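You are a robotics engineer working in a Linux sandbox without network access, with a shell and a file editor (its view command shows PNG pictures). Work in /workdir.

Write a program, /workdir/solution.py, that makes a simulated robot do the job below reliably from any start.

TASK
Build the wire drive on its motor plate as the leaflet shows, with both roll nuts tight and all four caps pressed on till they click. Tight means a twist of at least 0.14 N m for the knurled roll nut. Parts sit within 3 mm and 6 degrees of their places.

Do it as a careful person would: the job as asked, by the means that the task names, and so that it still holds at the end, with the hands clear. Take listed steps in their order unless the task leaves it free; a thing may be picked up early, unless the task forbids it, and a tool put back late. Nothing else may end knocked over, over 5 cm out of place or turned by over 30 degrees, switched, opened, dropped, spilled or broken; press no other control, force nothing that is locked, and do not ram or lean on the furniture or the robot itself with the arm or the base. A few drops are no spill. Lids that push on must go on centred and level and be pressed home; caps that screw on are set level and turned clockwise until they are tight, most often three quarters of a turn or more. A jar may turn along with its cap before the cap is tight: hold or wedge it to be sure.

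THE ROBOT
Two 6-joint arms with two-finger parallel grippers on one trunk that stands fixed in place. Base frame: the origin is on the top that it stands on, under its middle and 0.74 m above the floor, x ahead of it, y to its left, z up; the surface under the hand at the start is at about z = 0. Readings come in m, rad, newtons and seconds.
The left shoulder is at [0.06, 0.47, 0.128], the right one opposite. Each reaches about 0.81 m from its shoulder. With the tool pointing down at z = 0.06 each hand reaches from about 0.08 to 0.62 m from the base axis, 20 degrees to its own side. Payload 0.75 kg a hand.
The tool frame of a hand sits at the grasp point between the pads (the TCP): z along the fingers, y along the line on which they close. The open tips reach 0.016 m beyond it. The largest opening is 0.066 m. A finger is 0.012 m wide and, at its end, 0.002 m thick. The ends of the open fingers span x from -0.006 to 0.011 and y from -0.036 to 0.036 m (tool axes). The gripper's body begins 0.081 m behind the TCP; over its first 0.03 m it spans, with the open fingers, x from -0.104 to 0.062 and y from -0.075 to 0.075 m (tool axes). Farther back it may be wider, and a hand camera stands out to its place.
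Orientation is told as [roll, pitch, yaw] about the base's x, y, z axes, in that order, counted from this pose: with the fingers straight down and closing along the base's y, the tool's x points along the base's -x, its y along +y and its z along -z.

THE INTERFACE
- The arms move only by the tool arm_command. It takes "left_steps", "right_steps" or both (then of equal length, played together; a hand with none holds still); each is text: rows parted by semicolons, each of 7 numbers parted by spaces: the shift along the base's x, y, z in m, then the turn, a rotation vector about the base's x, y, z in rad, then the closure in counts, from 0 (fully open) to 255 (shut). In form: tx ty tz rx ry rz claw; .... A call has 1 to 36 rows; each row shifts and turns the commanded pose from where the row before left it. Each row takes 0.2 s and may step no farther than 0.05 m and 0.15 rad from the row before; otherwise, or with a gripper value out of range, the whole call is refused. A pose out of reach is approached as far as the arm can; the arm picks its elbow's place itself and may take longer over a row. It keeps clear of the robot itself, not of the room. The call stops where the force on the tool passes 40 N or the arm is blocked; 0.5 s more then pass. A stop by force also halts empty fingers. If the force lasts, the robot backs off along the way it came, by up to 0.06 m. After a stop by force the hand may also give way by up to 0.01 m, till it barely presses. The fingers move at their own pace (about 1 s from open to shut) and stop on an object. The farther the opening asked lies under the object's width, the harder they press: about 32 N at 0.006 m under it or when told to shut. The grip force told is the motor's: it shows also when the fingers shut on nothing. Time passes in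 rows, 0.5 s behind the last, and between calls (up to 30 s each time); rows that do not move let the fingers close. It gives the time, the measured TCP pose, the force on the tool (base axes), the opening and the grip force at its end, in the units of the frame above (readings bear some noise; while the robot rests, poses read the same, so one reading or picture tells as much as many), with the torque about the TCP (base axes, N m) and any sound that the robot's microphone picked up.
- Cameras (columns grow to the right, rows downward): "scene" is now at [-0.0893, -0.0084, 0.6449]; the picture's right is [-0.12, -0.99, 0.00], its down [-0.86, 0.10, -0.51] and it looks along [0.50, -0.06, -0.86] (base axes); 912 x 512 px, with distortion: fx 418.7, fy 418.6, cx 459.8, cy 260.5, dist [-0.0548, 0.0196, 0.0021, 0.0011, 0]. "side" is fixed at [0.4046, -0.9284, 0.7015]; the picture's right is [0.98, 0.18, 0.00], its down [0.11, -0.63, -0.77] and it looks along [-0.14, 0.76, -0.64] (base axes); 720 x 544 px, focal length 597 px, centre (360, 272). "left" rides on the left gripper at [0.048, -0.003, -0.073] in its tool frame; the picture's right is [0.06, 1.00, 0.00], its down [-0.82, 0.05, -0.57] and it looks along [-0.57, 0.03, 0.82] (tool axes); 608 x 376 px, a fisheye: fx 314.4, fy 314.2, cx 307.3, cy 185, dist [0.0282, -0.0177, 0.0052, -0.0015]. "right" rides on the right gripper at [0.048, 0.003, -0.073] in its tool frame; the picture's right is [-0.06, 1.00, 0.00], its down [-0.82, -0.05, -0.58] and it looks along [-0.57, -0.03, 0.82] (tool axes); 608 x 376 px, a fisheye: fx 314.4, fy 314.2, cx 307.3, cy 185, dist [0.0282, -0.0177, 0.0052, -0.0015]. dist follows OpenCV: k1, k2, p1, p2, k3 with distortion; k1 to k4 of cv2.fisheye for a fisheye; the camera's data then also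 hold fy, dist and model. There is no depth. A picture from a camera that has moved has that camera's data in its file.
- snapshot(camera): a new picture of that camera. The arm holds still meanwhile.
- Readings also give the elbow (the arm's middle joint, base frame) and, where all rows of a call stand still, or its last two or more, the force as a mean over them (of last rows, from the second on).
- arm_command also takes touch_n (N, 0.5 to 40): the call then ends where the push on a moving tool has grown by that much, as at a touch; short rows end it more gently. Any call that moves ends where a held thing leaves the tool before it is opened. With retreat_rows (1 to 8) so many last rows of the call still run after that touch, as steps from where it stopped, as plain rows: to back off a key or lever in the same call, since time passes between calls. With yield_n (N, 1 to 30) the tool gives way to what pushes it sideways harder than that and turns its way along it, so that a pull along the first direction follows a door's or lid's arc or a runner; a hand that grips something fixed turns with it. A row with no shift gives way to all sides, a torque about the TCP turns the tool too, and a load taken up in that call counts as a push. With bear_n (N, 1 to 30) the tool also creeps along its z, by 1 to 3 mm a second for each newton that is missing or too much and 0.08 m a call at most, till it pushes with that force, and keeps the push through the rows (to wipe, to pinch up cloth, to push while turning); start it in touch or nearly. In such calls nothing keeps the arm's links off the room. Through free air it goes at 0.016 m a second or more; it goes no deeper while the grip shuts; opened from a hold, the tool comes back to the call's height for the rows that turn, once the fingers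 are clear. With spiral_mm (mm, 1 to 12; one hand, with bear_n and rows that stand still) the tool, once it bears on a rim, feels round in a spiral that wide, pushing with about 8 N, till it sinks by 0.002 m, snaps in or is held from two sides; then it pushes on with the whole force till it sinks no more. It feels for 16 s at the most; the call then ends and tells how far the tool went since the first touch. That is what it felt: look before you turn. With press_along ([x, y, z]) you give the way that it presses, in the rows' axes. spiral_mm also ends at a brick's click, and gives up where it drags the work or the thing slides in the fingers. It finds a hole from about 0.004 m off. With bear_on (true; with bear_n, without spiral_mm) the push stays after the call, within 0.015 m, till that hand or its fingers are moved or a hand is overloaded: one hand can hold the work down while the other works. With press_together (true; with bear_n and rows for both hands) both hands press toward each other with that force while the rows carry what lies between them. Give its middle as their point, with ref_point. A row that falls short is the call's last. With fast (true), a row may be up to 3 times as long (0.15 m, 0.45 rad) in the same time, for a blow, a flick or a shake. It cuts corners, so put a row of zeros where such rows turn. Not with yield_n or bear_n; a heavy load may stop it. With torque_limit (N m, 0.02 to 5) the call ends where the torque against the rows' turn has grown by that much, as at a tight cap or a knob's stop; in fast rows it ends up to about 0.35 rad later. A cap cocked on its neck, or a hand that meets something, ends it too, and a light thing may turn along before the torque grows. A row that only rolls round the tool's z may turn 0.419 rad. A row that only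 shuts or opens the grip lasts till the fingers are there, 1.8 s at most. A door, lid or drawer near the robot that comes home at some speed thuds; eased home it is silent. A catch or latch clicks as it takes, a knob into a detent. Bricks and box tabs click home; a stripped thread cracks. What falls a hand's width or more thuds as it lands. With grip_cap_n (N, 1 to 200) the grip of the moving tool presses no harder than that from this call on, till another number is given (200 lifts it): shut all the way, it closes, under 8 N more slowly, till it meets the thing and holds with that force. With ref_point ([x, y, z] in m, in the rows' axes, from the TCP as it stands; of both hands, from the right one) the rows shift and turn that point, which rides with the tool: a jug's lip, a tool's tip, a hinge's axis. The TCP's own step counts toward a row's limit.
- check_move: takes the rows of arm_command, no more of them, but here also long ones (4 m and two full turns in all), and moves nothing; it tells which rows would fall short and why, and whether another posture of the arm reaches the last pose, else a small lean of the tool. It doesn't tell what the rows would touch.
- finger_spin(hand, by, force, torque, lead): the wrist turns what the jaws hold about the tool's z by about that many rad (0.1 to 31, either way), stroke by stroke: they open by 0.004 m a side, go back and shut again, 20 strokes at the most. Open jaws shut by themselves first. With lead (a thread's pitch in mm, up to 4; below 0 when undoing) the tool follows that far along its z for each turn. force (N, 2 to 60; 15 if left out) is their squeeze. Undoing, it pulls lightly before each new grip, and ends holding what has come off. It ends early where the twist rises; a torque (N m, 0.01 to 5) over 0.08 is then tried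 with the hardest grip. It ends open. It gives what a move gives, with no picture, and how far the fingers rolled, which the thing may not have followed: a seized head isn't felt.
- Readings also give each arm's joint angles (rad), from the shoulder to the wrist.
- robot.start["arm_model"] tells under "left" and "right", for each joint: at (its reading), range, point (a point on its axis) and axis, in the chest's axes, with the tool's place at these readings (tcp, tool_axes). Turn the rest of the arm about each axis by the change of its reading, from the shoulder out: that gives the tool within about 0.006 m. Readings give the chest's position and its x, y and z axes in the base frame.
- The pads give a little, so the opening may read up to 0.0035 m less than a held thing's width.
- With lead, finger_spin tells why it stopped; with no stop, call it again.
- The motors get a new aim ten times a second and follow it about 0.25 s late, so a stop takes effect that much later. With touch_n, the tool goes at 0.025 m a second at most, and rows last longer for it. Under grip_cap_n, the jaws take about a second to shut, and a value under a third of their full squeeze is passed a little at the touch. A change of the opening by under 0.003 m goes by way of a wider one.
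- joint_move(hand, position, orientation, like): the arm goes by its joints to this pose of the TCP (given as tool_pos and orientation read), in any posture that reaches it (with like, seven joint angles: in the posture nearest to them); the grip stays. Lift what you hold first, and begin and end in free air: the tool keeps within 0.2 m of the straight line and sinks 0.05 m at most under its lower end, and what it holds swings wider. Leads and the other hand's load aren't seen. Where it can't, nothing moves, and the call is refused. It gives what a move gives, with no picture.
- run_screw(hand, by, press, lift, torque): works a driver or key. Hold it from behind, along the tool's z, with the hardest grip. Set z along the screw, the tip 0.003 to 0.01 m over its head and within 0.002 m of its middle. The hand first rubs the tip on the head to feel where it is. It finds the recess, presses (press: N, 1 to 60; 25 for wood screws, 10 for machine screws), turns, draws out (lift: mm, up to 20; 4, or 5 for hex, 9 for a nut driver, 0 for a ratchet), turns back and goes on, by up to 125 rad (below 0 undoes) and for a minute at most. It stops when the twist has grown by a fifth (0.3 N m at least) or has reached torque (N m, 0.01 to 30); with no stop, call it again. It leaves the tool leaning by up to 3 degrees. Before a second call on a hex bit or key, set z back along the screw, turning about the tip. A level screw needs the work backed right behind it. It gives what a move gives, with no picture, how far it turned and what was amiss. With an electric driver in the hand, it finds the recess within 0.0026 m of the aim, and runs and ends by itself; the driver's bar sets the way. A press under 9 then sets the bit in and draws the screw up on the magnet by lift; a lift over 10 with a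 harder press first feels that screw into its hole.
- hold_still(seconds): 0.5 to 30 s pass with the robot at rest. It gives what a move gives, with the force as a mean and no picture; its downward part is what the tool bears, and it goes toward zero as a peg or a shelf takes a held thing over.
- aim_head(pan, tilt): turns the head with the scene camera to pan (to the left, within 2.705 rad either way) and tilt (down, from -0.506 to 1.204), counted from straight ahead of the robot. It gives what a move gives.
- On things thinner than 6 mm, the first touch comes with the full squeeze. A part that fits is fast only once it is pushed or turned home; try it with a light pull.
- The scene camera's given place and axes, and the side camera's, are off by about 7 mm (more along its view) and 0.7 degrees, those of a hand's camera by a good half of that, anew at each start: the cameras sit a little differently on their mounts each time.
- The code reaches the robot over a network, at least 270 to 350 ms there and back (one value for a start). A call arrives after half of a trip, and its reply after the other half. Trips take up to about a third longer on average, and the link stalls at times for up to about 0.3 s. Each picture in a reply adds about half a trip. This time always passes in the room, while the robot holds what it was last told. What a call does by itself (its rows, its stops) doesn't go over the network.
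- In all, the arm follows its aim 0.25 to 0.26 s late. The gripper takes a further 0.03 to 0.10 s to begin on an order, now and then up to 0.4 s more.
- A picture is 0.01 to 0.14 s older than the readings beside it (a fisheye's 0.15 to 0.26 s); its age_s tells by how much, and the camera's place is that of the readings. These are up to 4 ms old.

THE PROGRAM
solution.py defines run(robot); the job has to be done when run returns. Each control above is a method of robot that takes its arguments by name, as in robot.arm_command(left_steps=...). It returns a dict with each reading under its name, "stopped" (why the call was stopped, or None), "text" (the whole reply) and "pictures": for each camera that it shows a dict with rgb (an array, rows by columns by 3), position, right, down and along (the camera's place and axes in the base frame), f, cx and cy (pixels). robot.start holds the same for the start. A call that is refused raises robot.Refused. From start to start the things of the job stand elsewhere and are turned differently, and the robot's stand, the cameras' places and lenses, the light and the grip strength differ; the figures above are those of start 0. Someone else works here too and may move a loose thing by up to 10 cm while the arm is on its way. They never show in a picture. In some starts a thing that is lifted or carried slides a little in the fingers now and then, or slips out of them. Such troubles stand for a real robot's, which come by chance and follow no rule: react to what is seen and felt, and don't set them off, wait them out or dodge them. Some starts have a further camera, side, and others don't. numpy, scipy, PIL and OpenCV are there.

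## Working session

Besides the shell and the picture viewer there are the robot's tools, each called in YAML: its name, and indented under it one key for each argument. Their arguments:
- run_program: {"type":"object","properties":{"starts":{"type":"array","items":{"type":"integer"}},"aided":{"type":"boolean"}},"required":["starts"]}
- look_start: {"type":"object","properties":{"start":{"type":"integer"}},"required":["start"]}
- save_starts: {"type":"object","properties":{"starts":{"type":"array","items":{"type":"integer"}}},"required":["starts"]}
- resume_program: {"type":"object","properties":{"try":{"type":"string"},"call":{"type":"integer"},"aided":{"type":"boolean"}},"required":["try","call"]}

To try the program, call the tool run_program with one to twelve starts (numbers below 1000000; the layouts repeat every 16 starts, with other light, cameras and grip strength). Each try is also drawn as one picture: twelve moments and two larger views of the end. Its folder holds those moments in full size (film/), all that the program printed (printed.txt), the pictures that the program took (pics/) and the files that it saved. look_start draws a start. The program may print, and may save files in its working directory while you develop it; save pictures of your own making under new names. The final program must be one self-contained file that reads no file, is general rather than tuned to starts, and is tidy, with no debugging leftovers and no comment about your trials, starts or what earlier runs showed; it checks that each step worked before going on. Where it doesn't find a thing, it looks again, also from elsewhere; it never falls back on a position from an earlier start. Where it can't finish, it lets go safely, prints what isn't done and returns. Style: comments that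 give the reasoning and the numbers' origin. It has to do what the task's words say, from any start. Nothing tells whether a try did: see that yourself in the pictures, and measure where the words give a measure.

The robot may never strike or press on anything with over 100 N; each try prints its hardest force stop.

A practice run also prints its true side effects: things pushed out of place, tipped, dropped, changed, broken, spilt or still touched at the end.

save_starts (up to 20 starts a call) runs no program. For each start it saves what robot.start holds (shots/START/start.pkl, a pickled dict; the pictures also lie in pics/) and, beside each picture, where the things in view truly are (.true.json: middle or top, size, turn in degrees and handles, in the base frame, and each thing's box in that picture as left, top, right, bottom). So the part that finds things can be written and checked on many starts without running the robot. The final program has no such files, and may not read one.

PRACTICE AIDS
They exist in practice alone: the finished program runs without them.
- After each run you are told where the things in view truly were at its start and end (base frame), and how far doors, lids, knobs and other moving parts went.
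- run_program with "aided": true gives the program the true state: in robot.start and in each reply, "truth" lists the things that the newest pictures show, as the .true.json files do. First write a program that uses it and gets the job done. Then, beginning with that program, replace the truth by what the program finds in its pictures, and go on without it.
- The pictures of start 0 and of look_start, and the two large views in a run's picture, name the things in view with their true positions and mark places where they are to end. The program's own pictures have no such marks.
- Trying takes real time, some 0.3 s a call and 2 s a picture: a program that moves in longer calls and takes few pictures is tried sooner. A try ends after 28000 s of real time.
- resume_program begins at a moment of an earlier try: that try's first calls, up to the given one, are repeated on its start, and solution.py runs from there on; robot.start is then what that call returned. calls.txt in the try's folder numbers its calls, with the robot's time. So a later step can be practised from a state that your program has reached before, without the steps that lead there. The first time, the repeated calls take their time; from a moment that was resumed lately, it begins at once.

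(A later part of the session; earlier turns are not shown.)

View /workdir/tmp/end31.png

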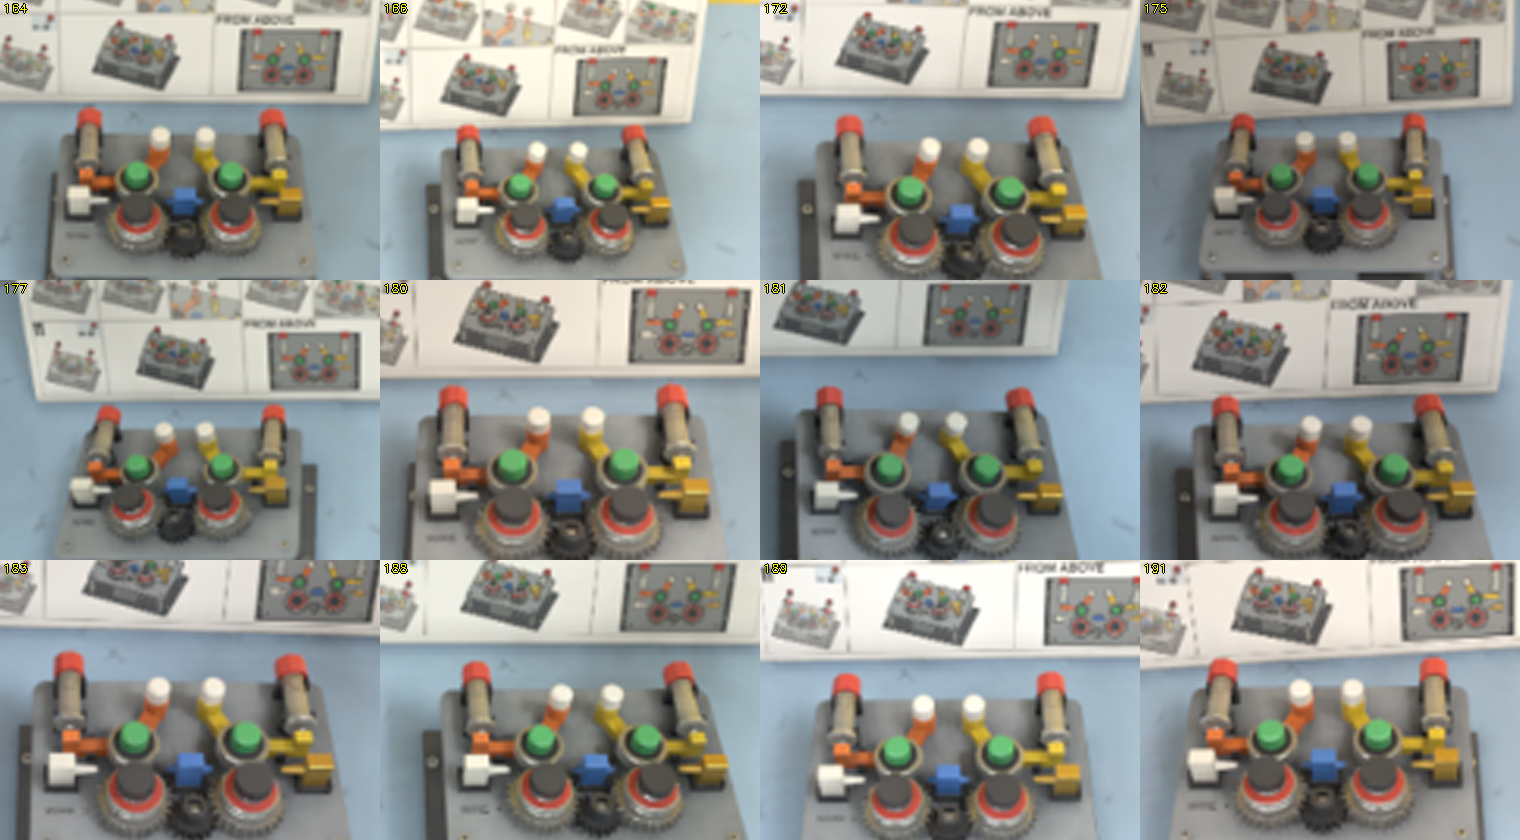

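View /workdir/tmp/mon.png

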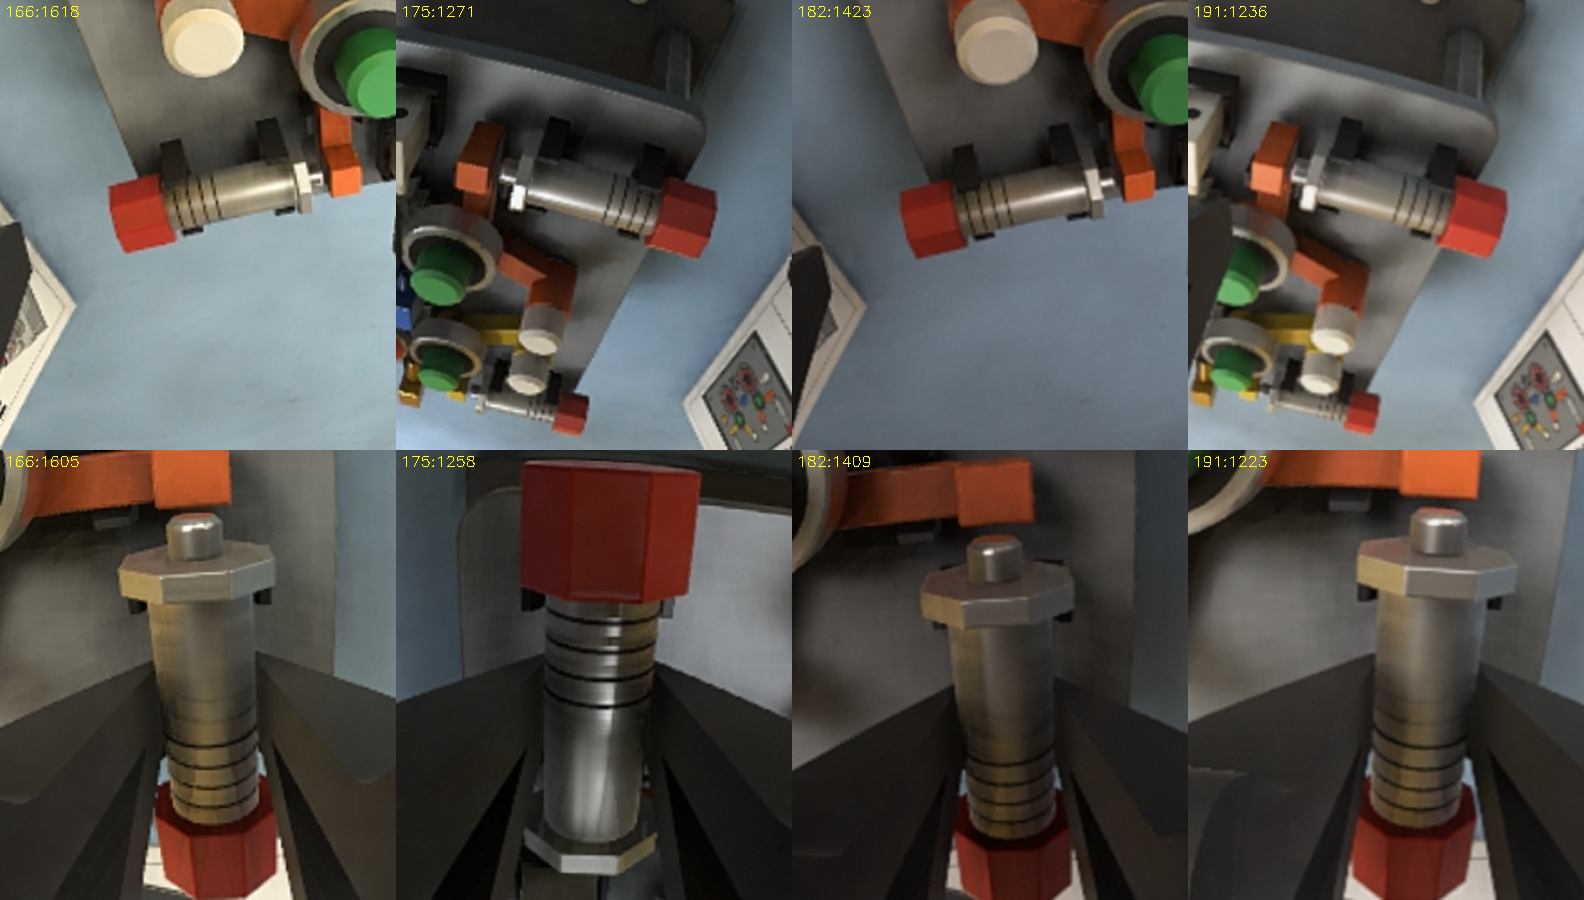

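```bash
cd /workdir; cmp solution.py tmp/final_030.py && echo same; python3 dev/lint.py; grep -c '# dev' solution.py
```

```text
same
unused ['run']
self.? []
long []
0
```

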